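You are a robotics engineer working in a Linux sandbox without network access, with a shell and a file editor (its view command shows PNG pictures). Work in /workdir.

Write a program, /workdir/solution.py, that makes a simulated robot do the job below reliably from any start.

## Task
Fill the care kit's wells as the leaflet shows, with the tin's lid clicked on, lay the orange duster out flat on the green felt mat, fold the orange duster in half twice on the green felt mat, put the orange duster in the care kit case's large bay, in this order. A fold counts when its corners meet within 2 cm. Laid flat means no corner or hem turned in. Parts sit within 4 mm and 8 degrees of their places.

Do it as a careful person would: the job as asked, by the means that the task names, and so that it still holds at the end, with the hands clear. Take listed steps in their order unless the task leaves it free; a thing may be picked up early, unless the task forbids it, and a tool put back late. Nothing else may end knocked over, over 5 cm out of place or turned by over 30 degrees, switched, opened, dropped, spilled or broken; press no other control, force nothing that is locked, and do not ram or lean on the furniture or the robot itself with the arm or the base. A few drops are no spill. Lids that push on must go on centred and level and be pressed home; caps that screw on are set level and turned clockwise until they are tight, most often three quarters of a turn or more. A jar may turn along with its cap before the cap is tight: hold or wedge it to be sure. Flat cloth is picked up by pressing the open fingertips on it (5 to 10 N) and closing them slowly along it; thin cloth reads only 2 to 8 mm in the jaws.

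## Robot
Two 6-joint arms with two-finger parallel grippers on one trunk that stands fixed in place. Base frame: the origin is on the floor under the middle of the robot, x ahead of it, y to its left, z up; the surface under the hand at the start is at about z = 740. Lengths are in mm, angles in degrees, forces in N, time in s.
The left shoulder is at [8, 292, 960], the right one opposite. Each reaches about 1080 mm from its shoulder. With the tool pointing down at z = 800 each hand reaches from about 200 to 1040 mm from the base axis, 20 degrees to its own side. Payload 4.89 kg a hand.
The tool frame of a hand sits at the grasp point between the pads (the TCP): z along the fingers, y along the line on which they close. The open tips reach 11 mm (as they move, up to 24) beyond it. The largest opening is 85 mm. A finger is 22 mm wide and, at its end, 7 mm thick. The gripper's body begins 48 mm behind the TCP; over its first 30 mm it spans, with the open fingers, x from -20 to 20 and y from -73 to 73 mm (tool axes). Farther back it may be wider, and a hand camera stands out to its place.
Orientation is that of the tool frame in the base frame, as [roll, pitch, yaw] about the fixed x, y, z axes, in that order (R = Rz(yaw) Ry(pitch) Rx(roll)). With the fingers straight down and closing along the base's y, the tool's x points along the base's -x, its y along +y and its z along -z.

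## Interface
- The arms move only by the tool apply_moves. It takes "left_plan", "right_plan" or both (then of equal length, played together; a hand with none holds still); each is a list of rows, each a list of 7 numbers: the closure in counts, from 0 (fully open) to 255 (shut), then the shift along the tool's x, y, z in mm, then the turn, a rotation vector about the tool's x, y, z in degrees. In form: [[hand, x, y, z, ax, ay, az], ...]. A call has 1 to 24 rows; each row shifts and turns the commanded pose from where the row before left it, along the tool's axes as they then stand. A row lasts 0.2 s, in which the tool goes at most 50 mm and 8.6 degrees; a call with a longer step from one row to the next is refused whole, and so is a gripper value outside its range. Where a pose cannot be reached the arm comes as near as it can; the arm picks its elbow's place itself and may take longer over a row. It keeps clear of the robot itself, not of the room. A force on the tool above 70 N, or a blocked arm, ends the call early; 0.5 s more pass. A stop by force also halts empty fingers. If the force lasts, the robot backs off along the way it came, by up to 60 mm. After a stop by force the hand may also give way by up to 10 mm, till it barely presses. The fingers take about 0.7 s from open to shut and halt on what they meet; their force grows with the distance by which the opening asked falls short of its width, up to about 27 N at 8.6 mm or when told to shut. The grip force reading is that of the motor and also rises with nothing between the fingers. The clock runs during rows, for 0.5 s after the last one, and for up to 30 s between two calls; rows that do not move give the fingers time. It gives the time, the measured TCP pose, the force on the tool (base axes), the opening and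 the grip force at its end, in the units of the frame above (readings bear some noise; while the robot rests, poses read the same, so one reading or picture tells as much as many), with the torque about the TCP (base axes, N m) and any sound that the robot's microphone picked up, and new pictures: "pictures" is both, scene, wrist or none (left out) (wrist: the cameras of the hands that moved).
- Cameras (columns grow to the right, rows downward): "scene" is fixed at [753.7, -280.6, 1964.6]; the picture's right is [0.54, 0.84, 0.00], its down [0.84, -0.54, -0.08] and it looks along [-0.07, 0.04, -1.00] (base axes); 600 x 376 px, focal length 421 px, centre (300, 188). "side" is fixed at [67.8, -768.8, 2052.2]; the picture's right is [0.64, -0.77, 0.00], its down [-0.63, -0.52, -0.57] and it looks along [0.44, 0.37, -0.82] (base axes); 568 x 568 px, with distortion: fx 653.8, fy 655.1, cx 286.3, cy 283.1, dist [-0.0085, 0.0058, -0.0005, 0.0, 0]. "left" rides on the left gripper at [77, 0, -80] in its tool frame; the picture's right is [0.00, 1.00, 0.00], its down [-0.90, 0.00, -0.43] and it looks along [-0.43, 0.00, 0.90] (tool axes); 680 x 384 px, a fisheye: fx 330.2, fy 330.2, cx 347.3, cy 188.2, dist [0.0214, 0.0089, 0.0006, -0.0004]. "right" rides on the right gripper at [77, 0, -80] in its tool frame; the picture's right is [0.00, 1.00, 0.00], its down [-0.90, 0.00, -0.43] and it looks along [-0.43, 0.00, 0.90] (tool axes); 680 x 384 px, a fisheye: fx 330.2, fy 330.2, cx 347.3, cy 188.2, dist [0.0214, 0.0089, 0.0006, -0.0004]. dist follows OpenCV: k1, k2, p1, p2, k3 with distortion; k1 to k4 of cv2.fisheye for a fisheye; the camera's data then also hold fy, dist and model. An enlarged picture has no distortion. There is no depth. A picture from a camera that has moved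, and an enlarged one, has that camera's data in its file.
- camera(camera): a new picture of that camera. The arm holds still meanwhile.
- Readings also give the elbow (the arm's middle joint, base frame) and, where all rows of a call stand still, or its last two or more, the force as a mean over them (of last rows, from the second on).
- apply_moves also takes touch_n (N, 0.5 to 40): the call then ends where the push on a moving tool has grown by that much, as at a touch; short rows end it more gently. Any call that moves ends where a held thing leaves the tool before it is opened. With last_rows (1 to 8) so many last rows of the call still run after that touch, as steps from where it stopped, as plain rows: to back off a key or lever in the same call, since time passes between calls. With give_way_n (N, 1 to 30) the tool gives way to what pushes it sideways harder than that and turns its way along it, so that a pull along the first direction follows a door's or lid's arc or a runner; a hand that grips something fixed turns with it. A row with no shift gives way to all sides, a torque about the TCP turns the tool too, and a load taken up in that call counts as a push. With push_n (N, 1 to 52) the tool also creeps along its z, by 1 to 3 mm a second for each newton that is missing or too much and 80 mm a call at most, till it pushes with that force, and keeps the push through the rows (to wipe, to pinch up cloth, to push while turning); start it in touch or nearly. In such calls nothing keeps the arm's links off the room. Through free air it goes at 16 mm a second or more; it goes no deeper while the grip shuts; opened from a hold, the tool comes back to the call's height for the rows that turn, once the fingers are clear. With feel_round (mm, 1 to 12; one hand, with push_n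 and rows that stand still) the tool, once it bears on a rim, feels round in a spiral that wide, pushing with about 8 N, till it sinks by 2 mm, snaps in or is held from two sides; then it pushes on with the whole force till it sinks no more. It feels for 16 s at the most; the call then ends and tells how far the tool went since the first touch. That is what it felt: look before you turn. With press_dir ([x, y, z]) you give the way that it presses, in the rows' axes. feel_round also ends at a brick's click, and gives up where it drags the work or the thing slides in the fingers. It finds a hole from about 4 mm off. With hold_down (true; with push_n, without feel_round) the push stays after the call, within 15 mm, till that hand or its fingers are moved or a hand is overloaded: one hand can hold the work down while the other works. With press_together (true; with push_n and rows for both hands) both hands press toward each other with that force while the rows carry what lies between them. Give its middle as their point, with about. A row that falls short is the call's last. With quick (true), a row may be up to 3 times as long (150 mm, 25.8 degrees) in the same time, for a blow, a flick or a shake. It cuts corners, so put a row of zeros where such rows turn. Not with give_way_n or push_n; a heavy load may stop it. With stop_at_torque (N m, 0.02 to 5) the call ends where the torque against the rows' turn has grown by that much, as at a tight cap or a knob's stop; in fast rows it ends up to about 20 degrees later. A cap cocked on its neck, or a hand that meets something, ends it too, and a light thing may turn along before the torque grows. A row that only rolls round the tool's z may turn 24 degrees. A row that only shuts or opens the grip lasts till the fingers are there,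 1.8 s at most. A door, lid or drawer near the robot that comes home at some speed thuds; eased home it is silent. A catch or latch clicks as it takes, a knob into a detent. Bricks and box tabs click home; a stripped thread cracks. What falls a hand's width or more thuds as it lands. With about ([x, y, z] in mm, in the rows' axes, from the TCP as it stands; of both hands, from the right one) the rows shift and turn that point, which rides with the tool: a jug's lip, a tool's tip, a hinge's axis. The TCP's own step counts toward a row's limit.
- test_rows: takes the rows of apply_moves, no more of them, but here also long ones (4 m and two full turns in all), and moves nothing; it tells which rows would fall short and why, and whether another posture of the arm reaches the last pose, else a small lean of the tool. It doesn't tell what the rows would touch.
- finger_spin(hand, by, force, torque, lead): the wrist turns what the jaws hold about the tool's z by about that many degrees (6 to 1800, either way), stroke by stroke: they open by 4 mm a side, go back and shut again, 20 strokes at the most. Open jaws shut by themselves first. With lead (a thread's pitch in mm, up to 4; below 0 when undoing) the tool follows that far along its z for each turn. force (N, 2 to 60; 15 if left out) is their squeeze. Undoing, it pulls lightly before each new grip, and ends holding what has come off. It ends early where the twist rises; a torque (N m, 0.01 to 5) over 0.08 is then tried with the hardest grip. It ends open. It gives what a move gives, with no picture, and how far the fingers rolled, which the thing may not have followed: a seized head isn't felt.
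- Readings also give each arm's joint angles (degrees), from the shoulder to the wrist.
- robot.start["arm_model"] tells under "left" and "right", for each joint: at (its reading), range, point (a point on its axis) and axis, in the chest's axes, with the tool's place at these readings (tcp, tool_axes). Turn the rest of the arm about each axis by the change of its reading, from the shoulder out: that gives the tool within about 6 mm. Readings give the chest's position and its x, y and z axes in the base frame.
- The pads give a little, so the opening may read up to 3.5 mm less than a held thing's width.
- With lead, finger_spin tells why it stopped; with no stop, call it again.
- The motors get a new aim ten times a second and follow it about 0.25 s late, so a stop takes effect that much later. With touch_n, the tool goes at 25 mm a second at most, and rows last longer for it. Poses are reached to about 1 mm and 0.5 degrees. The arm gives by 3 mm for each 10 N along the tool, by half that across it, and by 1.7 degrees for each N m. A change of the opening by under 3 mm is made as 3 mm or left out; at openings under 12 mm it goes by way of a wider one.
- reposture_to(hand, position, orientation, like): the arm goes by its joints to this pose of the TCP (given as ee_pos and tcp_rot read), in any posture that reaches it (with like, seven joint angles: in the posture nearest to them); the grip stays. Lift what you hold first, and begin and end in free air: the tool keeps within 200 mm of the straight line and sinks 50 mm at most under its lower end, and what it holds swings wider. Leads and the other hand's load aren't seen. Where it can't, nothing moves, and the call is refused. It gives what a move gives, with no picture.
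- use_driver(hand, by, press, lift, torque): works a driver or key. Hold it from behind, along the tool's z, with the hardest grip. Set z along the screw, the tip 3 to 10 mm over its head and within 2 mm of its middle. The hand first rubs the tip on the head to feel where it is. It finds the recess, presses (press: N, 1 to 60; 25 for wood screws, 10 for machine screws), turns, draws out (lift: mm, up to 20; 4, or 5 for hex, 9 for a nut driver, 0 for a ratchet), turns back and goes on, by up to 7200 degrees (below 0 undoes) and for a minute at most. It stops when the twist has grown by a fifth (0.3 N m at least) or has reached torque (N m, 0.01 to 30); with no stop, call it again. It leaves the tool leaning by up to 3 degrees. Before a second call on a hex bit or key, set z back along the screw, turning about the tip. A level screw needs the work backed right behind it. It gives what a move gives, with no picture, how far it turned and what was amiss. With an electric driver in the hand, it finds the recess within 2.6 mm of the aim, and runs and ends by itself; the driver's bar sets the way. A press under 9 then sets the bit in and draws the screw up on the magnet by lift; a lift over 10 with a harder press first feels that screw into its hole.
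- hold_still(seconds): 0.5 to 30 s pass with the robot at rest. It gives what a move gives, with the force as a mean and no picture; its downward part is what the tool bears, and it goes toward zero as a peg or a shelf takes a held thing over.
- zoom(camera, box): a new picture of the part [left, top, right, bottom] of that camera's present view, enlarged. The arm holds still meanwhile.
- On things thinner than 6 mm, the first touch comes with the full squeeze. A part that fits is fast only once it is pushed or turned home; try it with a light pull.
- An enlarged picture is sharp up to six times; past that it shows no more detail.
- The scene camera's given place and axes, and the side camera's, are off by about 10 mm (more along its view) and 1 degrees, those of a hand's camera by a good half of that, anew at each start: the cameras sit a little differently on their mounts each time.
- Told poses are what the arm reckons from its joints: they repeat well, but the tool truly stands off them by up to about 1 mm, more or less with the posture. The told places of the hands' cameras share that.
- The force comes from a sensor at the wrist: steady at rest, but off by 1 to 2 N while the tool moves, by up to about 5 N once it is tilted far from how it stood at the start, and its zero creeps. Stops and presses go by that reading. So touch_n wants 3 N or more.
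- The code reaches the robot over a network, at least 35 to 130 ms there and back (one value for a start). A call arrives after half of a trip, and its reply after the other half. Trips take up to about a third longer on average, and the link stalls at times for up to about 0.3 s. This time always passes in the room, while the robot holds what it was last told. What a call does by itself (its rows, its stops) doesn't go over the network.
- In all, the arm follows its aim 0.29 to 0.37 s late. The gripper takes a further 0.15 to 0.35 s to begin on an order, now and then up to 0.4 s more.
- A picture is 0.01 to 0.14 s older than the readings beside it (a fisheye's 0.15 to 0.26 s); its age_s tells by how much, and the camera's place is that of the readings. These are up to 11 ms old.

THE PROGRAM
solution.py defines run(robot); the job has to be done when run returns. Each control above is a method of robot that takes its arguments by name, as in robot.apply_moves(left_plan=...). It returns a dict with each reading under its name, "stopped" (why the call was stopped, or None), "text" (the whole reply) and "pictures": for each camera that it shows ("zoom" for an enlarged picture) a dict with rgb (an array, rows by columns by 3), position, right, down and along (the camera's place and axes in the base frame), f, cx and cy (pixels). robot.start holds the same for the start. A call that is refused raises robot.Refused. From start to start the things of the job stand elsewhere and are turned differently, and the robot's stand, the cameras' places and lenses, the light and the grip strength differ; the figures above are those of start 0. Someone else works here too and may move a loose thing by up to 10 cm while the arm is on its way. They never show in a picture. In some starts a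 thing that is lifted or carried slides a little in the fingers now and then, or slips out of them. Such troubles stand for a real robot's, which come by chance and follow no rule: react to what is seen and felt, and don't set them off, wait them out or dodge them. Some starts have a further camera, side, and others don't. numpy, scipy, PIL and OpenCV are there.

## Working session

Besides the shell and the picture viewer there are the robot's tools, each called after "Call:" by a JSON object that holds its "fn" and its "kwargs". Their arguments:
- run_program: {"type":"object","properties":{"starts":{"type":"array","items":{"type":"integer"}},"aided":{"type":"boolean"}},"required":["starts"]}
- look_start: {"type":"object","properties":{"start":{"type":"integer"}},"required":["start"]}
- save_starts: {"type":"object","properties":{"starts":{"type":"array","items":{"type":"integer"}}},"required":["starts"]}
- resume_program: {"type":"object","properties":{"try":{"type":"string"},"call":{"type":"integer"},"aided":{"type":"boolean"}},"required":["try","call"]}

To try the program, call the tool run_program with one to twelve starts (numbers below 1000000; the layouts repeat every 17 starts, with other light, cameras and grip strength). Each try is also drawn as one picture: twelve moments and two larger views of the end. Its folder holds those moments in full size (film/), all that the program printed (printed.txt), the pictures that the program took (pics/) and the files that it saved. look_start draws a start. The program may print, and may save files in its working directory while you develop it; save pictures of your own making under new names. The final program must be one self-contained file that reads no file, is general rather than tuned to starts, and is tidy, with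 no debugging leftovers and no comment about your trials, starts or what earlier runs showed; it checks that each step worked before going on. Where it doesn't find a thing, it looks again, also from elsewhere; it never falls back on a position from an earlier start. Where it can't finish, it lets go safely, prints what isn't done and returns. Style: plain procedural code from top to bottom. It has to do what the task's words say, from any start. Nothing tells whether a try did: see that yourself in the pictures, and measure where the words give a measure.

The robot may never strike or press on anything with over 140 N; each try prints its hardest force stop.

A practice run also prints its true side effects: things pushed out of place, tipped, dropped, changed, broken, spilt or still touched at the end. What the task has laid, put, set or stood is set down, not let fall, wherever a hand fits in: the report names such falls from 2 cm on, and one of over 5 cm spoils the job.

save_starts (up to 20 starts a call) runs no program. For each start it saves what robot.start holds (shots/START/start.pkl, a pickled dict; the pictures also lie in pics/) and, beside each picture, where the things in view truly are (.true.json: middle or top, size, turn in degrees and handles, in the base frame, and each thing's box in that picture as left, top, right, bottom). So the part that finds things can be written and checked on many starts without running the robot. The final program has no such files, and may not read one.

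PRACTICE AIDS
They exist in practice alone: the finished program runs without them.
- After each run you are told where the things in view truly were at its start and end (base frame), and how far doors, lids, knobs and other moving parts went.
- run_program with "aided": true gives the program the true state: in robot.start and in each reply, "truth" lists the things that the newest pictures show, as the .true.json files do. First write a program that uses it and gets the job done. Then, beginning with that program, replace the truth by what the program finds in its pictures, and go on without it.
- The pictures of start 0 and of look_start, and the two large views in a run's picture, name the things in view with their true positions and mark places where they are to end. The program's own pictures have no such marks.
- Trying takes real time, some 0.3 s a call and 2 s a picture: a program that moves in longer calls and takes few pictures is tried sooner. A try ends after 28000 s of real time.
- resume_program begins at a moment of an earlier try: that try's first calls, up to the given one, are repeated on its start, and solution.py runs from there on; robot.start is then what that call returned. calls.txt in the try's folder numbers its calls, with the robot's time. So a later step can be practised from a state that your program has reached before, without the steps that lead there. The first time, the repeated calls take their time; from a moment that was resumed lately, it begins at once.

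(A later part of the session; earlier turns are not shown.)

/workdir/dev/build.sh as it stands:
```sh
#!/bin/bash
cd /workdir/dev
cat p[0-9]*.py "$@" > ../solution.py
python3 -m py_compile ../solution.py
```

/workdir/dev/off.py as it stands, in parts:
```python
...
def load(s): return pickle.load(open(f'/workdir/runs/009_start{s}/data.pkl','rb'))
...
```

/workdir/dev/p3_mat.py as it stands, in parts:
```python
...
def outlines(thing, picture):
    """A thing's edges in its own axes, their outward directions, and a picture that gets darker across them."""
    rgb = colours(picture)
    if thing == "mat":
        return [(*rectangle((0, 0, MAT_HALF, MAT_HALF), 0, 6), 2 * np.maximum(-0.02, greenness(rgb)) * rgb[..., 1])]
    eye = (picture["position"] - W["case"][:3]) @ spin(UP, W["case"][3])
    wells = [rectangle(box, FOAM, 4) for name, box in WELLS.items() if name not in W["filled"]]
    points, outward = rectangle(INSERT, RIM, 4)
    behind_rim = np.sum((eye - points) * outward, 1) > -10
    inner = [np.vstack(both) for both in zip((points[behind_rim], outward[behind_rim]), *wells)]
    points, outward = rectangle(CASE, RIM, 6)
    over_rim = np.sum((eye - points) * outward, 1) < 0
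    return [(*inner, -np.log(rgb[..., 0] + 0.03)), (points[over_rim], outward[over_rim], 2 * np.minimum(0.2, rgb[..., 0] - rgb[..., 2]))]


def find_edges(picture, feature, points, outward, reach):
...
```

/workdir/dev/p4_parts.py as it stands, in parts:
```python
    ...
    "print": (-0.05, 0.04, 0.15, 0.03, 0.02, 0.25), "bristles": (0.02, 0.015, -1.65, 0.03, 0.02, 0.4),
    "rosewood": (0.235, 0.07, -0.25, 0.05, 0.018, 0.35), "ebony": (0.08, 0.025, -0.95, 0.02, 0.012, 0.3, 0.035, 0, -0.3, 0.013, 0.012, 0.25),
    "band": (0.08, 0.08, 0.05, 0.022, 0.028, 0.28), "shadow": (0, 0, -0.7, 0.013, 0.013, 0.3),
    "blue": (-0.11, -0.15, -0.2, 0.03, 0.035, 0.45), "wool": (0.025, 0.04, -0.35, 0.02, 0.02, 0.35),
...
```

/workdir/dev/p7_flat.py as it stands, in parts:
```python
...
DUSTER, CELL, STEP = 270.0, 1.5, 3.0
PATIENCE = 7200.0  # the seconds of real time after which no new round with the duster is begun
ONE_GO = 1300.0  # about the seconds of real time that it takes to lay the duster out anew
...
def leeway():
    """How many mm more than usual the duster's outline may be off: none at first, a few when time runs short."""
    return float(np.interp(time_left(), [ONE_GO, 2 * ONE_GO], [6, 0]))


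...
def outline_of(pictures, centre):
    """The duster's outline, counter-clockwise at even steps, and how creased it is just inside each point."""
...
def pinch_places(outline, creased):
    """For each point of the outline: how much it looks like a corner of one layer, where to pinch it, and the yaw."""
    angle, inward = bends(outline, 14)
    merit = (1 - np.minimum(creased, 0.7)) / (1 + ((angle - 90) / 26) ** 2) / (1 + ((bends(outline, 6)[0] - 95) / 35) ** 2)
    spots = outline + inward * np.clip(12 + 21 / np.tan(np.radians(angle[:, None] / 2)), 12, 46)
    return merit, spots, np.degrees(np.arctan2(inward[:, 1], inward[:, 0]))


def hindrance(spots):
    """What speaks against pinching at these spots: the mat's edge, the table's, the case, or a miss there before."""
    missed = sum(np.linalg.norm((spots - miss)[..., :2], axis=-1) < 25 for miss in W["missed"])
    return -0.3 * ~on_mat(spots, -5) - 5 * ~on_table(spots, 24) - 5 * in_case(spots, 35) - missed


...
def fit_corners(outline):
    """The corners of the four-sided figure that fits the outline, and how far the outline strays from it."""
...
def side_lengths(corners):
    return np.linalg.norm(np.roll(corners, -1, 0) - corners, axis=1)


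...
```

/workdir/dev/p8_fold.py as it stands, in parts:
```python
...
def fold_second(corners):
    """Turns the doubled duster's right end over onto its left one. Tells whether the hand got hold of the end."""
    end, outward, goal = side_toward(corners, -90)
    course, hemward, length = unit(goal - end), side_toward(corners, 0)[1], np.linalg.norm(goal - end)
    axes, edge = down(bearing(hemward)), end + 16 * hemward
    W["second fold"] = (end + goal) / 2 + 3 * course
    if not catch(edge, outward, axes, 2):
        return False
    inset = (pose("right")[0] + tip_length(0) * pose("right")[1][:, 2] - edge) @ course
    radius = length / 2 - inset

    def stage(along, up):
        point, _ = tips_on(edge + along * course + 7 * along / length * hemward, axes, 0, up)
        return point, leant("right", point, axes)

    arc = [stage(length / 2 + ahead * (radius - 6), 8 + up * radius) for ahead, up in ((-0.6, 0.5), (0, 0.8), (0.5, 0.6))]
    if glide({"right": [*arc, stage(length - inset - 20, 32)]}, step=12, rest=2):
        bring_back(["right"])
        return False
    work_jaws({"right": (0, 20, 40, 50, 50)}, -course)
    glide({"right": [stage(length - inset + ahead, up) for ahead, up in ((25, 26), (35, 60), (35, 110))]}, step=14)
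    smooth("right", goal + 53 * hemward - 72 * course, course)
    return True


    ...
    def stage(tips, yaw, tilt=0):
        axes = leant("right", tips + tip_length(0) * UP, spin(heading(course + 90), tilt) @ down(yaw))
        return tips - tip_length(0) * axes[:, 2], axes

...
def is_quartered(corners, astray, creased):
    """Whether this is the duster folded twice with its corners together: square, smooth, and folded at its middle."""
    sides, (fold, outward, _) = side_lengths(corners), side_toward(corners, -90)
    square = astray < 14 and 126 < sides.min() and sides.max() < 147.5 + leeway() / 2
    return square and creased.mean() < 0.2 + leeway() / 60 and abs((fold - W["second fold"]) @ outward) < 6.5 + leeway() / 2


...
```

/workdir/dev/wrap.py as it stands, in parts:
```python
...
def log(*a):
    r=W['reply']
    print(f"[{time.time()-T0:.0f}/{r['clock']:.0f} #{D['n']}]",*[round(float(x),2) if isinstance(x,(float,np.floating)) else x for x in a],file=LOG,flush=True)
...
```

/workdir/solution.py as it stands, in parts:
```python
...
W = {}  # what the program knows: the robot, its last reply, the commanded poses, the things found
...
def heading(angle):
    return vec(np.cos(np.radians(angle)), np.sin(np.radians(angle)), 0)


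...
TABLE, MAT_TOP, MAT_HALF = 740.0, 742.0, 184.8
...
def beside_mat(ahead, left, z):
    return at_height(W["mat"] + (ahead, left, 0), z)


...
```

```bash
cd /workdir/dev; python3 - <<'E'
def sub(f,a,b):
    s=open(f).read(); assert s.count(a)==1,(f,a,s.count(a)); open(f,'w').write(s.replace(a,b))
sub('p8_fold.py','7 * along / length * hemward','8 * along / length * hemward')
sub('p8_fold.py','stage(length - inset - 20, 32)','stage(length - inset - 21, 32)')
sub('p8_fold.py','creased.mean() < 0.2 + leeway() / 60','creased.mean() < 0.21 + leeway() / 60')
sub('p8_fold.py','(end + goal) / 2 + 3 * course','(end + goal) / 2 + 2.5 * course')
sub('p8_fold.py','''    """Turns the doubled duster's right end over onto its left one. Tells whether the hand got hold of the end."""
''','''    """Turns the doubled duster's right end over onto its left one. Tells whether the hand got hold of the end.

    The end is laid a little toward the hems, since carrying by the near edge draws the upper layers the other way."""
''')
sub('p3_mat.py','''    return [(*inner, -np.log(rgb[..., 0] + 0.03)), (points[over_rim], outward[over_rim], 2 * np.minimum(0.2, rgb[..., 0] - rgb[..., 2]))]
''','''    return [(*inner, -np.log(rgb[..., 0] + 0.03)),
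            (points[over_rim], outward[over_rim], 2 * np.minimum(0.2, rgb[..., 0] - rgb[..., 2]))]
''')
sub('p4_parts.py','''0.018, 0.35), "ebony":''','''0.018, 0.35),
    "ebony":''')
E
./build.sh; python3 lint.py
sed -i 's/^D\[.force.\]=True; PATIENCE=330/D["force"]=True; ONE_GO=50; time_left=lambda: 330-W["reply"]["clock"]/' /tmp/m2.py; time python3 /tmp/m2.py 2>&1 | cut -c1-170 | tail -70; cat p1_motion.py | sed -n 45,215p
```

```text
dups []
undefined k in top
unused ['run']
lines 1944 long []
[2/30 #38] view d3 0.59 [185.3 192.9 209.  249.6] 8.88 | [[-150, 220, 1], [-100, 189, 2], [-91, 133, 6], [-102, 316, -1]] open 0.27 near [ 57.  59. 107.]
[2/30 #38]   hem 0.75
[2/30 #38] LAY_BY_HEM
[2/35 #43]   gathered True gap 5 5
[2/40 #50]   ahead 17936
[2/45 #57] view d4 0.82 [201.  240.9 267.3 277. ] 7.0 | [[-150, 220, 1], [-100, 189, 2], [-91, 133, 6], [-102, 316, -1]] open 0.27 near [ 57.  59. 107.]
[2/45 #57]   hem 1.63
[2/45 #57] LAY_BY_HEM
[2/51 #63]   gathered True gap 5 5
[2/56 #70]   ahead 46448
[2/61 #77] view d5 0.7 [188.6 189.8 270.7 271.1] 5.23 | [[-150, 220, 1], [-100, 189, 2], [-91, 133, 6], [-102, 316, -1]] open 0.27 near [ 57.  59. 107.]
[2/61 #77] SLIDE
[2/68 #86] view d6 1.01 [265.4 272.9 274.  274.8] 5.23 | [[-150, 220, 1], [-100, 189, 2], [-91, 133, 6], [-102, 316, -1]] open 0.27 near [ 57.  59. 107.]
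[2/68 #86] FOLD_FIRST
[2/73 #91]   gathered True gap 5 5
[3/79 #99] view d7 0.51 [137.4 137.5 270.1 277.1] 6.76 | [[-150, 220, 1], [-100, 189, 2], [-91, 133, 6], [-102, 316, -1]] open 0.27 near [ 57.  59. 107.]
[3/79 #99] FOLD_SECOND
[3/85 #106]   gathered True gap 85.0 5
[3/86 #107] CATCH 2 True gap 85.0 5
[3/95 #118] view d8 0.27 [137.  137.7 139.9 144.3] 4.26 | [[-150, 220, 1], [-100, 189, 2], [-91, 133, 6], [-102, 316, -1]] open 0.27 near [ 57.  59. 107.]
[3/95 #118] PUT_IN_BAY
[3/101 #125]   gathered True gap 85.0 5
[3/102 #126] CATCH 4 True gap 85.0 5
[3/111 #137] AT CASE d9 [30.  17.8] [7.3 9. ] 131.53 137.25 0.91 True | [[-150, 220, 1], [-100, 189, 2], [-91, 133, 6], [-102, 316, -1]] open 0.27 near [ 57.  59. 107.]
[3/111 #137] TAKE_BACK
[3/115 #141]   gathered True gap 85.0 5
[3/115 #141] BRING_BACK
[4/123 #151] AT CASE d10 [30.  17.8] [7.3 9. ] 131.53 137.25 0.91 True | [[-150, 220, 1], [-100, 189, 2], [-91, 133, 6], [-102, 316, -1]] open 0.27 near [ 57.  59. 107.]
[4/125 #155] view d11 0.28 [116.2 128.  187.3 188.2] 15.92 | [[-150, 220, 1], [-100, 189, 2], [-91, 133, 6], [-102, 316, -1]] open 0.27 near [ 57.  59. 107.]
[5/125 #155]   hem -1.15
[5/125 #155] LAY_BY_CORNER
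[5/130 #160]   gathered True gap 85.0 5
[5/137 #169] view d12 0.38 [145.8 239.1 251.6 572.5] 186.93 | [[-150, 220, 1], [-100, 189, 2], [-91, 133, 6], [-102, 316, -1]] open 0.27 near [ 57.  59. 107.]
[5/137 #169]   hem 0.13
[5/137 #169] LAY_BY_HEM
[5/142 #174]   gathered True gap 5 5
[5/148 #182]   ahead 21136
[5/153 #189] view d13 0.59 [185.3 192.9 209.  249.6] 8.88 | [[-150, 220, 1], [-100, 189, 2], [-91, 133, 6], [-102, 316, -1]] open 0.27 near [ 57.  59. 107.]
[5/153 #189]   hem 0.75
[5/153 #189] LAY_BY_HEM
[5/158 #194]   gathered True gap 5 5
[5/163 #201]   ahead 17936
[5/168 #208] view d14 0.82 [201.  240.9 267.3 277. ] 7.0 | [[-150, 220, 1], [-100, 189, 2], [-91, 133, 6], [-102, 316, -1]] open 0.27 near [ 57.  59. 107.]
[6/168 #208]   hem 1.63
[6/168 #208] LAY_BY_HEM
[6/174 #214]   gathered True gap 5 5
[6/179 #221]   ahead 46448
[6/184 #228] view d15 0.7 [188.6 189.8 270.7 271.1] 5.23 | [[-150, 220, 1], [-100, 189, 2], [-91, 133, 6], [-102, 316, -1]] open 0.27 near [ 57.  59. 107.]
[6/184 #228] SLIDE
[6/191 #237] view d16 1.01 [265.4 272.9 274.  274.8] 5.23 | [[-150, 220, 1], [-100, 189, 2], [-91, 133, 6], [-102, 316, -1]] open 0.27 near [ 57.  59. 107.]
[6/191 #237] FOLD_FIRST
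[6/196 #242]   gathered True gap 5 5
[6/202 #250] view d17 0.51 [137.4 137.5 270.1 277.1] 6.76 | [[-150, 220, 1], [-100, 189, 2], [-91, 133, 6], [-102, 316, -1]] open 0.27 near [ 57.  59. 107.]
[6/202 #250] FOLD_SECOND
[6/208 #257]   gathered True gap 85.0 5
[6/209 #258] CATCH 2 True gap 85.0 5
[6/218 #269] view d18 0.27 [137.  137.7 139.9 144.3] 4.26 | [[-150, 220, 1], [-100, 189, 2], [-91, 133, 6], [-102, 316, -1]] open 0.27 near [ 57.  59. 107.]
[6/218 #269] PUT_IN_BAY
[6/224 #276]   gathered True gap 85.0 5
[6/225 #277] CATCH 4 True gap 85.0 5
[7/234 #288] AT CASE d19 [30.  17.8] [7.3 9. ] 131.53 137.25 0.91 True | [[-150, 220, 1], [-100, 189, 2], [-91, 133, 6], [-102, 316, -1]] open 0.27 near [ 57.  59. 107.]
[7/234 #288] TAKE_BACK
[7/238 #292]   gathered True gap 85.0 5
[7/238 #292] BRING_BACK
[7/246 #302] AT CASE d20 [30.  17.8] [7.3 9. ] 131.53 137.25 0.91 True | [[-150, 220, 1], [-100, 189, 2], [-91, 133, 6], [-102, 316, -1]] open 0.27 near [ 57.  59. 107.]
[7/248 #306] view d21 0.28 [116.2 128.  187.3 188.2] 15.92 | [[-150, 220, 1], [-100, 189, 2], [-91, 133, 6], [-102, 316, -1]] open 0.27 near [ 57.  59. 107.]
[8/248 #306]   hem -1.15
[8/248 #306] LAY_BY_CORNER
[8/253 #311]   gathered True gap 85.0 5
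[8/260 #320] vi
    return (angle + period / 2) % period - period / 2


def spin(axis, angle):
    return Rotation.from_rotvec(np.radians(angle) * np.asarray(axis, float)).as_matrix()


def down(yaw, pitch=0.0):
    """Tool axes: fingers down, closing across the heading yaw, tips swung toward it by pitch."""
    return spin(UP, yaw) @ np.diag([-1.0, 1.0, -1.0]) @ spin((0, 1, 0), -pitch)


def angle_between(a, b):
    return float(np.degrees(Rotation.from_matrix(a.T @ b).magnitude()))


# ---------------------------------------------------------------- arms

def other(hand):
    return HANDS[hand == "left"]


def pose(hand):
    reply = W["reply"]
    rot = Rotation.from_euler("xyz", reply[hand + "_tcp_rot"], degrees=True)
    return np.array(reply[hand + "_ee_pos"], float), rot.as_matrix()


def gap(hand):
    return W["reply"][hand + "_finger_gap"]


def force(hand):
    return np.array(W["reply"][hand + "_ft_force"], float)


def counts(opening):
    return float(np.interp(opening, [0, 4, 18.5, 32.4, 45.2, 58.4, 72.4, 85], [255, 241, 200, 160, 120, 80, 40, 0]))


def tip_length(opening):
    """How far the fingertips reach beyond the TCP at this opening."""
    return float(np.interp(opening, [18, 32, 45, 58, 72, 85], [24, 23.1, 21.5, 19, 15.2, 10.6]))


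def azimuth(hand, wrist):
    """Heading of the arm's plane when its wrist is at this place."""
    out = wrist - W["base"][hand]
    aside = np.degrees(np.arcsin(min(1.0, WRIST_ASIDE / np.hypot(out[0], out[1]))))
    return bearing(out) + (aside if hand == "left" else -aside)


def slack(hand, point, axes):
    """By how many mm the arm could stretch farther than this pose needs."""
    wrist = point - TOOL_LENGTH * axes[:, 2]
    ahead = heading(azimuth(hand, wrist))
    out = wrist - WRIST_AHEAD * unit(np.cross(axes[:, 2], np.cross(UP, ahead))) - W["base"][hand]
    return ARM_LENGTH - np.hypot(out @ ahead, out[2])


def leant(hand, point, axes, spare=14):
    """These tool axes, leant outward as far as the arm needs to get to this point."""
    across = np.cross(heading(azimuth(hand, point)), UP)
    for lean in np.arange(0, 61, 1.0):
        if slack(hand, point, spin(across, lean) @ axes) > spare:
            break
    return spin(across, lean) @ axes


def reaching(hand, point, yaw, pitch=0.0):
    return leant(hand, point, down(yaw, pitch))


def lean_of(axes):
    return float(np.degrees(np.arccos(np.clip(-axes[2, 2], -1, 1))))


def yaw_and_lean(hand, point, axes):
    """Splits tool axes into a yaw within the wrist's range and a lean (rotation vector)."""
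    lean = unit(np.cross(-UP, axes[:, 2])) * lean_of(axes)
    level = Rotation.from_rotvec(-lean, degrees=True).as_matrix() @ axes
    middle = azimuth(hand, point - TOOL_LENGTH * axes[:, 2])
    return middle + wrap(bearing(-level[:, 0]) - middle), lean


def yaw_of(hand):
    return yaw_and_lean(hand, *W["aim"][hand])[0]


def begin(robot):
    W.clear()
    W.update(robot=robot, reply=robot.start, mount={}, gain={}, case=np.zeros(4), filled=[], parts={}, clicks=0, tin=0.0)
    W["duster"], W["in the way"], W["duster moves"] = np.zeros((0, 3)), np.zeros((0, 3)), 0
    chest = np.array(robot.start["chest position"], float)
    W["base"] = {hand: chest + robot.start["arm_model"][hand]["point"][0] for hand in HANDS}
    W["aim"] = {hand: pose(hand) for hand in HANDS}
    W["grip"] = {hand: 0.0 if gap(hand) > 30 else 255.0 for hand in HANDS}


def play(paths, within=6.0, **options):
    """Sends each hand through its list of poses, one row apiece. Returns why it stopped, or None.

    A hand that ends farther than within from its pose has fallen short."""
    while next(iter(paths.values())):
        plans = {}
        for hand, path in paths.items():
            rows = []
            for point, axes in path[:24]:
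                was_point, was_axes = W["aim"][hand]
                turn = Rotation.from_matrix(was_axes.T @ axes).as_rotvec(degrees=True)
                rows.append([W["grip"][hand], *(was_axes.T @ (point - was_point)).tolist(), *turn.tolist()])
                W["aim"][hand] = (point, axes)
            plans[hand + "_plan"] = rows
        W["reply"] = W["robot"].apply_moves(**plans, **options)
        stopped, done = W["reply"]["stopped"], 24
        W["clicks"] += any("heard" in line and ("snap" in line or "click" in line) for line in W["reply"]["text"].splitlines())
        for hand, path in paths.items():
            (point, axes), (aim_point, aim_axes) = pose(hand), W["aim"][hand]
            miss, tilt = np.linalg.norm(point - aim_point), angle_between(axes, aim_axes)
            if stopped or "push_n" in options or "give_way_n" in options:
                W["aim"][hand] = (point, axes)
            elif miss > 6 or tilt > 3:
                W["aim"][hand], done = (point, axes), 23 if len(path) > 24 else 24
                stopped = "fell short" if miss > within or tilt > min(within / 2, 8) else None
        if stopped:
            return stopped
        paths = {hand: path[done:] for hand, path in paths.items()}
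    return None


def glide(ways, step=48.0, turn=8.3, rest=0, **options):
    """Moves the hands together through their waypoints, in rows of at most step mm and turn degrees."""
    paths = {hand: [] for hand in ways}
    last = {hand: W["aim"][hand] for hand in ways}
    for leg in range(len(next(iter(ways.values())))):
        legs, rows = {}, 1
        for hand in ways:
            (p0, r0), (p1, r1) = last[hand], ways[hand][leg]
            (yaw0, lean0), (yaw1, lean1) = yaw_and_lean(hand, p0, r0), yaw_and_lean(hand, p1, r1)
            legs[hand] = (p0, p1 - p0, yaw0, yaw1 - yaw0, lean0, lean1 - lean0)
            swing = np.linalg.norm(lean1 - lean0)
            tilted = np.sin(np.radians(max(np.linalg.norm(lean0), np.linalg.norm(lean1))))
            swing = np.hypot(swing, abs(yaw1 - yaw0) + swing * tilted)
            rows = max(rows, int(np.ceil(max(np.linalg.norm(p1 - p0) / step, swing / turn))))
            last[hand] = (p1, r1)
        for hand, (point, travel, yaw, roll, lean, swing) in legs.items():
            for share in np.arange(1, rows + 1) / rows:
                leaning = Rotation.from_rotvec(lean + share * swing, degrees=True).as_matrix()
                paths[hand].append((point + share * travel, leaning @ down(yaw + share * roll)))
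    return play({hand: paths[hand] + [last[hand]] * rest for hand in ways}, **options)


def move(hand, point, axes=None, **options):
    return glide({hand: [(np.array(point, float), W["aim"][hand][1] if axes is None else axes)]}, **options)


def shift(hand, by, **options):
    return move(hand, W["aim"][hand][0] + by, **options)


def go(hand, point, yaw=None, pitch=0.0, **options):
    return move(hand, point, reaching(hand, point, yaw_of(hand) if yaw is None else yaw, pitch), **options)


def set_jaws(hand, opening, rows=1):
    W["grip"][hand] = counts(opening)
    play({hand: [W["aim"][hand]] * rows})
    return gap(hand)
real	0m10.895s
user	0m10.699s
sys	0m0.594s
```

```bash
cd /workdir/dev; cat p5_kit.py
```

```text
# ---------------------------------------------------------------- getting to know the table

SIDE = {"left": 1, "right": -1}
CRUISE = 900.0


def beside_mat(ahead, left, z):
    return at_height(W["mat"] + (ahead, left, 0), z)


def look(hand, point, yaw=0.0, pitch=0.0):
    go(hand, point, yaw, pitch, rest=1)
    return take(hand)


def rise(hand, z=CRUISE):
    point = W["aim"][hand][0]
    if point[2] < z - 1:
        go(hand, at_height(point, z))


def park(hand, busy=None):
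    """Takes a hand off to its own side, well away from the place where the other one will be busy."""
    aside = 420 if busy is None else max(420, SIDE[hand] * (busy - W["mat"])[1] + 330)
    point = vec(min(W["mat"][0] - 130, 640), W["mat"][1] + SIDE[hand] * aside, 960)
    if np.linalg.norm(point - W["aim"][hand][0]) > 10:
        rise(hand)
        go(hand, point, 0)


def calibrate(hand):
    """Looks at the mat from four sides and fits the hand camera's mount to it."""
    for attempt in range(3):
        back = 40 * attempt
        pictures = [look(hand, beside_mat(ahead - back, SIDE[hand] * aside, z), SIDE[hand] * yaw)
                    for ahead, aside, z, yaw in ((-70, 20, 1060, 0), (-60, 110, 960, 80), (-110, 120, 900, 0),
                                                 (-60, 110, 960, -80))]
        balance(hand, pictures)
        if fit_outlines([("mat", picture) for picture in pictures], (36, 14, 5, 3), remount=True) > 0.35:
            return pictures
    raise Unfinished(f"the {hand} camera doesn't make out the mat's edges")


def find_mat(robot):
    pictures = [dict(picture, camera=camera, gap=85) for camera, picture in robot.start["pictures"].items()]
    for left in (300, 0, -300, None):
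        middle = search_mat(pictures)
        if middle is not None:
            W["mat"], W["mat place"] = middle, vec(*middle, 0)
            return
        if left is not None:
            glide({hand: [(vec(560, left + SIDE[hand] * 250, 1100), down(0))] for hand in HANDS}, rest=1)
            pictures = [take(camera) for camera in ("scene", *HANDS)]
    raise Unfinished("the green mat isn't found")


def case_point(x, y, z):
    return placed(W["case"], (x, y, z))


def nearest_yaw(hand, point, yaw, period=180.0):
    """Of the yaws that close the fingers along the same line, the one that is easiest on the wrist."""
    middle = azimuth(hand, point)
    return middle + wrap(yaw - middle, period)


def fit_case(picture, holding=None):
    """Fits the case's place to a picture of the right hand. Tells whether the fit is good."""
    parts = seated_parts() + ([(holding, *in_hand("right"))] if holding else [])
    return fit_outlines([("case", behind(picture, parts))], (14, 6, 3, 2)) > 0.42


def find_case(holding=None):
    """Searches the table to the right of the mat for the case, and fits its place closely."""
    pictures = []
    for ahead, left in ((-30, -340), (-110, -250), (-110, -480), (-110, 0)):
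        pictures.append(look("right", beside_mat(ahead, left, 1040)))
        place = search_case(pictures)
        if place is not None:
            W["case"] = place
            fit_case(pictures[-1], holding)
            if fit_case(look_into_case(0), holding):
                return
    raise Unfinished("the case isn't found")


def look_into_case(turn):
    point = case_point(0, INSERT[1], 140)
    return look("right", point, nearest_yaw("right", point, W["case"][3], 90) + turn)


def duster_cells(pictures, z=750.0, cell=4.0):
    """The level cells round the mat, and which of them the duster covers."""
    cells = grid(beside_mat(-20, 60, z), (260, 400), cell)
    orange = top_view(pictures, cells, lambda picture: evidence(picture, "duster") > 0)[0] > 0.5
    labels, count = ndimage.label(ndimage.binary_opening(orange & on_table(cells, -15), iterations=2))
    if not count:
        return cells, labels > 0
    return cells, ndimage.binary_fill_holes(labels == 1 + np.argmax(np.bincount(labels.ravel())[1:]))


def survey():
    """Looks over the table with the left hand; notes where the duster and the loose parts are.

    Tells whether all the parts show clearly."""
    park("right")
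    rise("left")
    pictures = [look("left", beside_mat(ahead, left, 950)) for ahead, left in
                ((-110, 60), (-130, 200), (-10, 280), (-130, 380), (-30, 480))]
    cells, covered = duster_cells(pictures)
    W["duster"] = cells[covered]
    W["parts"], W["survey"], clear = {}, pictures, True
    for name in SHAPES:
        if name not in W["filled"]:
            score, foot, axes = search_part(name, pictures, beside_mat(-20, 200, TABLE), (210, 400))
            clear = clear and score > 0.12
            if score > -0.05:
                W["parts"][name] = (foot, axes)
    return clear


# ---------------------------------------------------------------- picking up and setting down

# Where each part is gripped: its width there, and the height of the fingertips over its foot.
GRIPS = {"tin": (52, 15.5), "lid": (52, 1.2), "brush": (31, 17), "slicker": (22, 16.5), "eraser": (18, 17),
         "dauber": (26.5, 12.6), "dye": (27, 28), "oil": (32, 32)}


def body(name, foot, axes):
    return foot + skeleton(name).reshape(-1, 3) @ axes.T


def seated_parts():
    return [(name, seat(name)[0], spin(UP, seat(name)[1])) for name in W["filled"]]


def obstacles(without=None):
    """Points on the leaflet, the case and the parts, which the gripper has to keep clear of."""
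    leaflet = [beside_mat(85 + 0.73 * up, left, TABLE + up) for up in range(0, 270, 10) for left in range(200, 640, 10)]
    loose = [body(name, *place) for name, place in W["parts"].items() if name != without]
    rim = placed(W["case"], rectangle(CASE, RIM, 8)[0])
    return np.vstack([leaflet, rim, *loose, *(body(*part) for part in seated_parts())])


def clearance(tips, axes, opening, points):
    """The least sideways distance from these points to a gripper with its fingertips at this place."""
    ahead, aside, up = ((points - tips) @ axes @ down(0)).T
    blocks = ((-3, -11, 11, opening / 2 + 8), (16, -13, 13, opening / 2 + 16), (38, -20, 20, opening / 2 + 34),
              (72, -45, 45, 60), (72, -105, 0, 25))
    return min(np.hypot(np.maximum(0, np.maximum(back - ahead, ahead - front)),
                        np.maximum(0, np.abs(aside) - half))[up > level].min(initial=99)
               for level, back, front, half in blocks)


def grip_yaw(hand, name):
    """The yaw at which the hand best takes a part, and the room that it then has."""
    foot, axes = W["parts"][name]
    width, height = GRIPS[name]
    points = np.vstack([obstacles(name), W["duster"]])
    middle = azimuth(hand, foot)
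    yaws = middle + (np.arange(-150, 151, 10) if is_round(name) else wrap(bearing(axes[:, 0]) - middle + vec(0, 180)))
    rooms = [clearance(foot + height * UP, down(yaw), width + 12, points) for yaw in yaws]
    best = np.argmax([min(room, 15) - abs(yaw - middle) / 30 - 50 * (abs(yaw - middle) > 165)
                      for yaw, room in zip(yaws, rooms)])
    return yaws[best], rooms[best]


def inspect(hand, name):
    """Looks closely at a part where it was last seen, and follows it if it has moved. Tells whether it is there."""
    for _ in range(3):
        foot = W["parts"][name][0]
        picture = look(hand, at_height(foot, 865), grip_yaw(hand, name)[0])
        score, place, axes = search_part(name, [picture], foot, 130)
        score, place, axes = fit_part(name, [picture], place, axes, sliding(name), 1, 0.1)
        if score < 0.05:
            return False
        W["parts"][name] = (place, axes)
        if np.linalg.norm(place - foot) < 20 and abs(grip_yaw(hand, name)[0] - yaw_of(hand)) < 40:
            return True
    return False


def held(hand):
    return -9 < gap(hand) - W["width"] < 4


def in_hand(hand):
    """The foot and the axes of the part that this hand holds."""
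    point, axes = pose(hand)
    return point + axes @ W["hold"][0], axes @ W["hold"][1]


def hold_at(foot, yaw):
    """The pose of the hand, at this yaw, that holds the part over this foot point and as upright as it can."""
    axes = W["hold"][1].T
    axes = spin(unit(np.cross(axes[:, 2], -UP)), max(0, lean_of(axes) - 60)) @ axes
    axes = spin(UP, yaw + 90 - bearing(axes[:, 1])) @ axes
    return foot - axes @ W["hold"][0], axes


def pick(hand, name):
    """Grips a part that has just been inspected, and lifts it. Tells whether the hand holds it."""
    foot, axes = W["parts"][name]
    width, height = GRIPS[name]
    yaw, room = grip_yaw(hand, name)
    W["grip"][hand] = counts(width + 12 + np.clip(room - 4, 0, 10))
    glide({hand: [(at_height(foot, 865), down(yaw)), (foot + (SHAPES[name][-1][2] + 38) * UP, down(yaw))]}, rest=1)
    score, place, axes = fit_part(name, [take(hand)], foot, axes, sliding(name), 1, 0.1)
    if score < -0.1 or np.linalg.norm(place - foot) > 4:
        return False
    point = place + (height + tip_length(width)) * UP
    if not move(hand, point, step=5, touch_n=5, rest=1):
        move(hand, point + point - pose(hand)[0])
        set_jaws(hand, 0, 2)
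        on_side = name == "slicker" and abs(gap(hand) - SHAPES[name][-1][2]) < 2
        if on_side or -5 < gap(hand) - width < 4:
            offset = down(yaw).T @ (place - pose(hand)[0]) * (1, 0, 1)
            rolled = down(0) @ spin((1, 0, 0), 90 * on_side)
            W.update(part=name, hold=(offset + on_side * (vec(0, 0, -11) - 14 * rolled[:, 2]), rolled), width=gap(hand))
            del W["parts"][name]
            return True
        set_jaws(hand, width + 16)
    return False


def detour(hand, name, start, goal):
    """A point on the way such that the part passes over few other things, and never off the table."""
    wells = placed(W["case"], grid(vec(*INSERT[:2], 0), INSERT[2:], 10.0).reshape(-1, 3))
    things = cKDTree(np.vstack([obstacles(), W["duster"], wells])[:, :2])
    vias = [(start + goal) / 2, *(via for via in grid((start + goal) / 2, 320, 40.0).reshape(-1, 3)
                                  if on_table(via, 40) and slack(hand, at_height(via, 890), down(0)) > 12)]

    def cost(via):
        total = 0.0
        for first, last in ((start, via), (via, goal)):
            points = np.linspace(first, last, 30)
            over = things.query(points[:, :2])[0] < SHAPES[name][0][3] + 8
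            total += np.linalg.norm(last - first) * (1 + np.mean(5 * over + 20 * ~on_table(points, 25)))
        return total

    return min(vias, key=cost)


def carry(hand, name, foot, yaw):
    """Takes the held part up, across and to a place above this foot point. Tells whether it's still held."""
    start, goal = (at_height(point, 835) for point in (in_hand(hand)[0], foot))
    point, axes = W["aim"][hand]
    first, last = (at_height(point, hold_at(goal, yaw)[0][2]), axes), hold_at(goal, yaw)
    via = detour(hand, name, start, goal)
    halfway = (first[0] + last[0] - start - goal) / 2 + via
    glide({hand: [first, (halfway, last[1] if lean_of(axes) > 5 else down((yaw_of(hand) + yaw) / 2)), last]}, step=30)
    if not held(hand):
        W["lost"] = (name, pose(hand)[0])
    return held(hand)


def relay_spot():
    """The roomiest free place on the mat that both hands reach."""
    cells = grid(W["mat"], MAT_HALF - 50, 15.0).reshape(-1, 3)
    cells = np.array([cell for cell in cells if min(slack(hand, at_height(cell, 890), down(0)) for hand in HANDS) > 12])
    points = np.vstack([obstacles(), W["duster"]])
    rooms = np.array([np.linalg.norm((points - cell)[:, :2], axis=1).min() for cell in cells])
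    return cells[np.argmax(np.minimum(rooms, 95) + 0.05 * (cells[:, 1] - cells[:, 0]))]


def set_down(hand, name):
    """Stands the held part on a free place from where the right hand can take it."""
    spot = relay_spot()
    yaw = azimuth(hand, spot)
    if not carry(hand, name, spot, yaw):
        return
    move(hand, *hold_at(spot + (16 if lean_of(W["aim"][hand][1]) < 5 else 45) * UP, yaw))
    move(hand, *hold_at(spot - 6 * UP, yaw), step=1.5, touch_n=4)
    set_jaws(hand, W["width"] + 18)
    shift(hand, -45 * W["aim"][hand][1][:, 2])
    W["parts"][name] = (spot, spin(UP, yaw))


def stands_level(name):
    foot, axes = W["parts"][name]
    rim = foot + skeleton(name)[0] @ axes.T
    return on_mat(rim, -3).all() or not on_mat(rim, 3).any()


def pick_fallen(hand, name, foot, axes):
    """Grips a part that leans or lies, with the hand tipped so that it can stand the part up. Tells whether it holds it."""
    across = unit(np.cross(axes[:, 2], UP)) if is_round(name) else axes[:, 1]
    if abs(across[2]) > 0.6:
        across = axes[:, 0] if name == "eraser" else axes[:, 2]
    forward = unit(np.cross(across, UP))
    tipped = np.degrees(np.arctan2(axes[:, 2] @ forward, axes[2, 2])) if abs(across @ axes[:, 2]) < 0.5 else 0.0
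    pitch = np.clip(abs(tipped) - 35, 0, 58)
    yaw = bearing(forward * np.sign(tipped)) if pitch else nearest_yaw(hand, foot, bearing(forward))
    tool = down(yaw, -pitch)
    shape = body(name, foot, axes)
    middle = foot + axes[:, 2] * min(SHAPES[name][-1][2] / 2, 30 if name != "dauber" else 14)
    tips = middle + 9 * tool[:, 2]
    tips[2] = max(tips[2], shape[:, 2].min() + 1.5 + 11 * np.sin(np.radians(pitch)))
    width = np.ptp(shape @ tool[:, 1])
    point = tips - tip_length(width) * tool[:, 2]
    W["grip"][hand] = counts(width + 20)
    glide({hand: [(at_height(point - 50 * tool[:, 2], 880), tool), (point - 50 * tool[:, 2], tool)]})
    move(hand, point, step=4, touch_n=5)
    if not -6 < set_jaws(hand, 0, 2) - width < 4:
        set_jaws(hand, width + 20)
        shift(hand, -50 * tool[:, 2])
        return False
    point, tool = pose(hand)
    W.update(part=name, hold=(tool.T @ (foot - point), tool.T @ axes), width=gap(hand))
    return True


def recover(name, near):
    """Finds a part that has slipped out of the fingers or tipped over, and stands it on a free place."""
    hand = "right" if slack("right", at_height(near, 960), down(0)) > 40 or in_case(near, 100) else "left"
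    park(other(hand), near)
    W["grip"][hand] = 0.0
    rise(hand)
    for z, half, turns in ((1000, 260, (0,)), (890, 50, (-100, 0, 100))):
        point = at_height(near, z)
        point[0] = min(point[0], W["mat"][0] + (160 if point[1] < W["mat"][1] + 100 else 60))
        pictures = [behind(look(hand, point, azimuth(hand, point) + turn), seated_parts()) for turn in turns]
        score, foot, axes = search_fallen(name, pictures, near, half)
        near = foot + axes[:, 2] * SHAPES[name][-1][2] / 2
        if score < -0.2:
            return
    if axes[2, 2] > 0.99:
        W["parts"][name] = (foot, spin(UP, bearing(axes[:, 0])))
        if in_case(foot) and pick(hand, name):
            set_down(hand, name)
    elif pick_fallen(hand, name, foot, axes):
        set_down(hand, name)


def uncover_parts(in_doubt):
    """Finds the loose parts; if one is in doubt or the duster lies against one, the duster is moved first."""
    in_doubt = not survey() or in_doubt
    rims = [foot + skeleton(name)[0] @ axes.T for name, (foot, axes) in W["parts"].items()]
    room = min([np.linalg.norm((W["duster"][:, None] - rim)[..., :2], axis=2).min(initial=99) for rim in rims] + [99])
    if len(W["duster"]) and W["duster moves"] < 2 and (room < 16 or in_doubt):
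        W["duster moves"] += 1
        move_duster_aside()
        survey()


def hand_for(name):
    return "right" if slack("right", at_height(W["parts"][name][0], 890), down(0)) > 10 else "left"


def in_the_way(name):
    """The part that has to be moved before the gripper fits round this one; the part itself if there is none."""
    yaw, room = grip_yaw(hand_for(name), name)
    tips = W["parts"][name][0] + GRIPS[name][1] * UP
    near = [neighbour for neighbour, place in W["parts"].items()
            if neighbour != name and clearance(tips, down(yaw), GRIPS[name][0] + 12, body(neighbour, *place)) < 5]
    return max(near, key=lambda neighbour: grip_yaw(hand_for(neighbour), neighbour)[1], default=name)


def fetch(wanted):
    """Gets a part upright into the right hand, by way of the left one where that is needed."""
    for attempt in range(16):
        if "lost" in W:
            recover(*W.pop("lost"))
            continue
        if wanted not in W["parts"]:
            uncover_parts(attempt > 3)
        if wanted not in W["parts"]:
            W["lost"] = (wanted, search_fallen(wanted, W["survey"], beside_mat(-20, 200, TABLE), (210, 400))[1])
            continue
        name = in_the_way(wanted)
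        hand = hand_for(name)
        park(other(hand), W["parts"][name][0])
        W["grip"][hand] = 0.0
        rise(hand, 865)
        if not inspect(hand, name):
            W["lost"] = (name, W["parts"].pop(name)[0])
            continue
        direct = hand == "right" and name == wanted and stands_level(name)
        if pick(hand, name):
            if direct and in_hand(hand)[1][2, 2] > 0.9:
                return
            set_down(hand, name)
    raise Unfinished(f"the {wanted} can't be picked up")


# ---------------------------------------------------------------- filling the wells

def seat(name):
    """Where a part's foot belongs, and the yaw at which the hand puts it there."""
    x, y = WELLS["tin" if name == "lid" else name][:2]
    point = case_point(x, y, FLOOR + (23 + W["tin"] if name == "lid" else 0))
    return point, nearest_yaw("right", point, W["case"][3] + (90 if name == "eraser" else 0))


def press(hand, newtons, rows=8, **options):
    play({hand: [W["aim"][hand]] * rows}, push_n=newtons, **options)


def bring_over(name):
    """Brings the held part over its place, and makes sure that the case is still there."""
    for _ in range(3):
        foot, yaw = seat(name)
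        if not carry("right", name, foot, yaw):
            return False
        move("right", *hold_at(foot + 40 * UP, yaw), rest=1)
        if not fit_case(take("right"), name):
            rise("right")
            find_case(name)
        if np.linalg.norm(seat(name)[0] - foot) < 5:
            return True
    return False


def poise(foot, yaw):
    """Brings the held part to this foot point from above, correcting the arm's error on the way."""
    move("right", *hold_at(foot + 6 * UP, yaw), rest=1)
    shift("right", (foot - in_hand("right")[0]) * (1, 1, 0) - 6 * UP)


def insert(name):
    """Lowers the held part into its well, trying round about till it goes in. Tells whether it did."""
    foot, yaw = seat(name)
    yaw = yaw_of("right") + wrap(yaw - yaw_of("right"), 180)
    mouth = foot[2] + FOAM - FLOOR
    offsets = sorted(itertools.product(np.arange(-4.2, 4.3, 1.4), (0, -1.2, 1.2, -2.4, 2.4)),
                     key=lambda offset: np.hypot(offset[0], 1.6 * offset[1]))
    for offset in offsets[:21]:
        poise(at_height(foot + spin(UP, yaw) @ (*offset, 0), mouth + 8), yaw)
        shift("right", -14 * UP, step=1.5, touch_n=4)
        if not held("right"):
            W["lost"] = (name, foot)
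            return False
        if in_hand("right")[0][2] < mouth - 4.5:
            lowest = max(foot[2] - 1, mouth + 1 - GRIPS[name][1])
            shift("right", (lowest - in_hand("right")[0][2]) * UP, step=2, touch_n=8)
            return True
        shift("right", 8 * UP)
    return False


def close_tin():
    """Sets the held lid on the tin and presses it. Tells whether it went down over the rim."""
    foot, yaw = seat("lid")
    poise(foot + 14 * UP, yaw_of("right") + wrap(yaw - yaw_of("right"), 180))
    shift("right", -17 * UP, step=1.5, touch_n=4)
    if in_hand("right")[0][2] > foot[2] + 3.5:
        press("right", 20, feel_round=4)
    press("right", 25)
    return W["clicks"] > 0 or in_hand("right")[0][2] < foot[2] + 3


def standing_proud(name):
    """Presses on a part's top with the shut fingers. Returns how much higher it is than when it sits home."""
    top = seat(name)[0] + (SHAPES[name][-1][2] + tip_length(0)) * UP
    move("right", top + 22 * UP)
    set_jaws("right", 0)
    move("right", top - 3 * UP, step=2, touch_n=4)
    if name == "lid" or pose("right")[0][2] > top[2] + 4:
        press("right", 35 if name == "lid" else 8)
    excess = pose("right")[0][2] - top[2]
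    rise("right", 865)
    return excess


def fill(name):
    """Puts a part in its place in the kit, and feels whether it sits home."""
    for _ in range(4):
        fetch(name)
        if not bring_over(name):
            continue
        if close_tin() if name == "lid" else insert(name):
            set_jaws("right", GRIPS[name][0] + 6)
            excess = standing_proud(name)
            if abs(excess) < 5.5 and (name != "lid" or W["clicks"]):
                W["tin"] = excess + 0.5 if name == "tin" else W["tin"]
                W["filled"].append(name)
                return
            W["parts"][name] = (seat(name)[0] + excess * UP, spin(UP, seat(name)[1]))
            if not pick("right", name):
                W["lost"] = (name, W["parts"].pop(name)[0])
        if "lost" not in W:
            set_down("right", name)
    raise Unfinished(f"the {name} doesn't go into its place")
```

```bash
cd /workdir/dev; sed -i 's/^PATIENCE = 7200.0/PATIENCE = 7600.0/' p7_flat.py; ./build.sh; python3 lint.py; grep -n "\btime\b" ../solution.py; grep -n "print(" ../solution.py; tail -25 ../solution.py; mkdir -p old/v68; cp p*.py old/v68/; cp ../solution.py old/v68/solution.py
cat > /tmp/t1.py <<'E'
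exec(open('/workdir/dev/off.py').read())
for f in sorted(glob.glob('/workdir/runs/067_start*/view*.pkl')):
    v=pickle.load(open(f,'rb')); c=np.array(v['truth']['own_corners'])
    if np.linalg.norm(c-c.mean(0),axis=1).max()>30: continue
    W.update(v['W']); W['missed']=[]; o,cr=outline_of(v['pictures'],beside_mat(0,30,MAT_TOP+3)); m,s,y=pinch_places(o,cr)
    q=np.abs(side_lengths(fit_corners(o)[0]) - 142).max() < 22
    m=m+q*np.clip((o-o.mean(0))@heading(45)/50,0,1); i=np.argmax(m+hindrance(s)); print(f[-24:],q,(s[i]-c.mean(0))[:2].round())
E
python3 /tmp/t1.py
```

```text
dups []
undefined k in top
unused ['run']
lines 1944 long []
3:import time
1379:PATIENCE = 7600.0  # the seconds of real time after which no new round with the duster is begun
1380:ONE_GO = 1300.0  # about the seconds of real time that it takes to lay the duster out anew
1384:    return W["give up at"] - time.monotonic()
1388:    """How many mm more than usual the duster's outline may be off: none at first, a few when time runs short."""
1934:    W["give up at"] = time.monotonic() + PATIENCE
1865:    print("The duster lies flat.")
1869:        print("The duster is folded once.")
1885:    print("The duster is folded twice.")
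1903:        print("The duster hasn't come out well; it is laid out anew.")
1940:        print("Done: the kit is filled, and the duster lies folded in the large bay.")
1943:        print(f"Stopped: {trouble}. Not in place: {', '.join(undone)}.")
def let_go_safely():
    """Sets down whatever the hands hold, and takes them clear."""
    W["aim"].update({hand: pose(hand) for hand in HANDS})
    shut = [hand for hand in HANDS if W["grip"][hand] > 250 and gap(hand) > 0.7]
    if shut and gap(shut[0]) > 13:
        set_down(shut[0], W["part"])
    elif shut:
        bring_back(shut)
    for hand in HANDS:
        rise(hand)


def run(robot):
    begin(robot)
    W["give up at"] = time.monotonic() + PATIENCE
    try:
        find_things(robot)
        for name in SHAPES:
            fill(name)
        fold_and_stow()
        print("Done: the kit is filled, and the duster lies folded in the large bay.")
    except (Unfinished, robot.Refused, ValueError, IndexError) as trouble:
        undone = [name for name in SHAPES if name not in W["filled"]] + ["duster"]
        print(f"Stopped: {trouble}. Not in place: {', '.join(undone)}.")
        let_go_safely()
/067_start100/view08.pkl True [-22. -18.]
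/067_start100/view19.pkl True [-19. -22.]
s/067_start81/view18.pkl True [-15. -14.]
s/067_start81/view19.pkl True [-15. -14.]
s/067_start85/view18.pkl True [-22. -18.]
s/067_start85/view28.pkl False [ -10. -109.]
s/067_start85/view29.pkl False [ -10. -110.]
s/067_start86/view09.pkl True [-20. -25.]
s/067_start86/view10.pkl True [-19. -21.]
s/067_start90/view10.pkl True [-20. -16.]
s/067_start90/view11.pkl True [-20. -12.]
s/067_start90/view21.pkl True [-22. -18.]
s/067_start92/view17.pkl True [-20. -14.]
s/067_start93/view11.pkl True [-25. -13.]
s/067_start93/view22.pkl True [-20. -16.]
s/067_start94/view12.pkl True [-21. -17.]
s/067_start96/view08.pkl True [-25. -15.]
s/067_start96/view17.pkl True [-22. -20.]
s/067_start97/view21.pkl True [-21. -14.]
s/067_start97/view22.pkl True [-21. -15.]
```

```bash
cd /workdir/dev; sed -i 's/time\.monotonic()/time.time()/' p7_flat.py p9_main.py; ./build.sh; grep -n "time\.time\|monotonic" ../solution.py; cp p*.py ../solution.py old/v68/; grep -h -E "found|WALL|let go" ../runs/067_start9[06]/log.txt | cut -c1-100; ls -la --time-style=full-iso ../runs/067_start90/log.txt ../runs/067_start90/calls.txt
```

```text
1384:    return W["give up at"] - time.time()
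1934:    W["give up at"] = time.time() + PATIENCE
[79/43 #28] found 10:53:52 [769.9 -79.6 742. ] [ 744.4 -431.5  740.1   19.5]
[3924/1390 #700] WALL
[3924/1390 #700] let go 11:57:58
[88/44 #28] found 10:52:32 [ 669.6 -180.1  742. ] [ 705.9 -507.7  740.8  275.6]
[3982/1366 #693] WALL
[4037/1377 #700] let go 11:58:21
-rw-r--r-- 1 agent agent 16154 1970-01-01 00:00:00.000000000 +0000 ../runs/067_start90/calls.txt
-rw-r--r-- 1 agent agent  7128 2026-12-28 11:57:58.603670115 +0000 ../runs/067_start90/log.txt
```

```bash
cd /workdir/dev; sed -i 's/^PATIENCE = 7600.0/PATIENCE = 7800.0/' p7_flat.py; ./build.sh; grep -n "^PATIENCE" ../solution.py; cp p*.py ../solution.py old/v68/; wc -l ../solution.py
```

```text
1379:PATIENCE = 7800.0  # the seconds of real time after which no new round with the duster is begun
1944 ../solution.py
```

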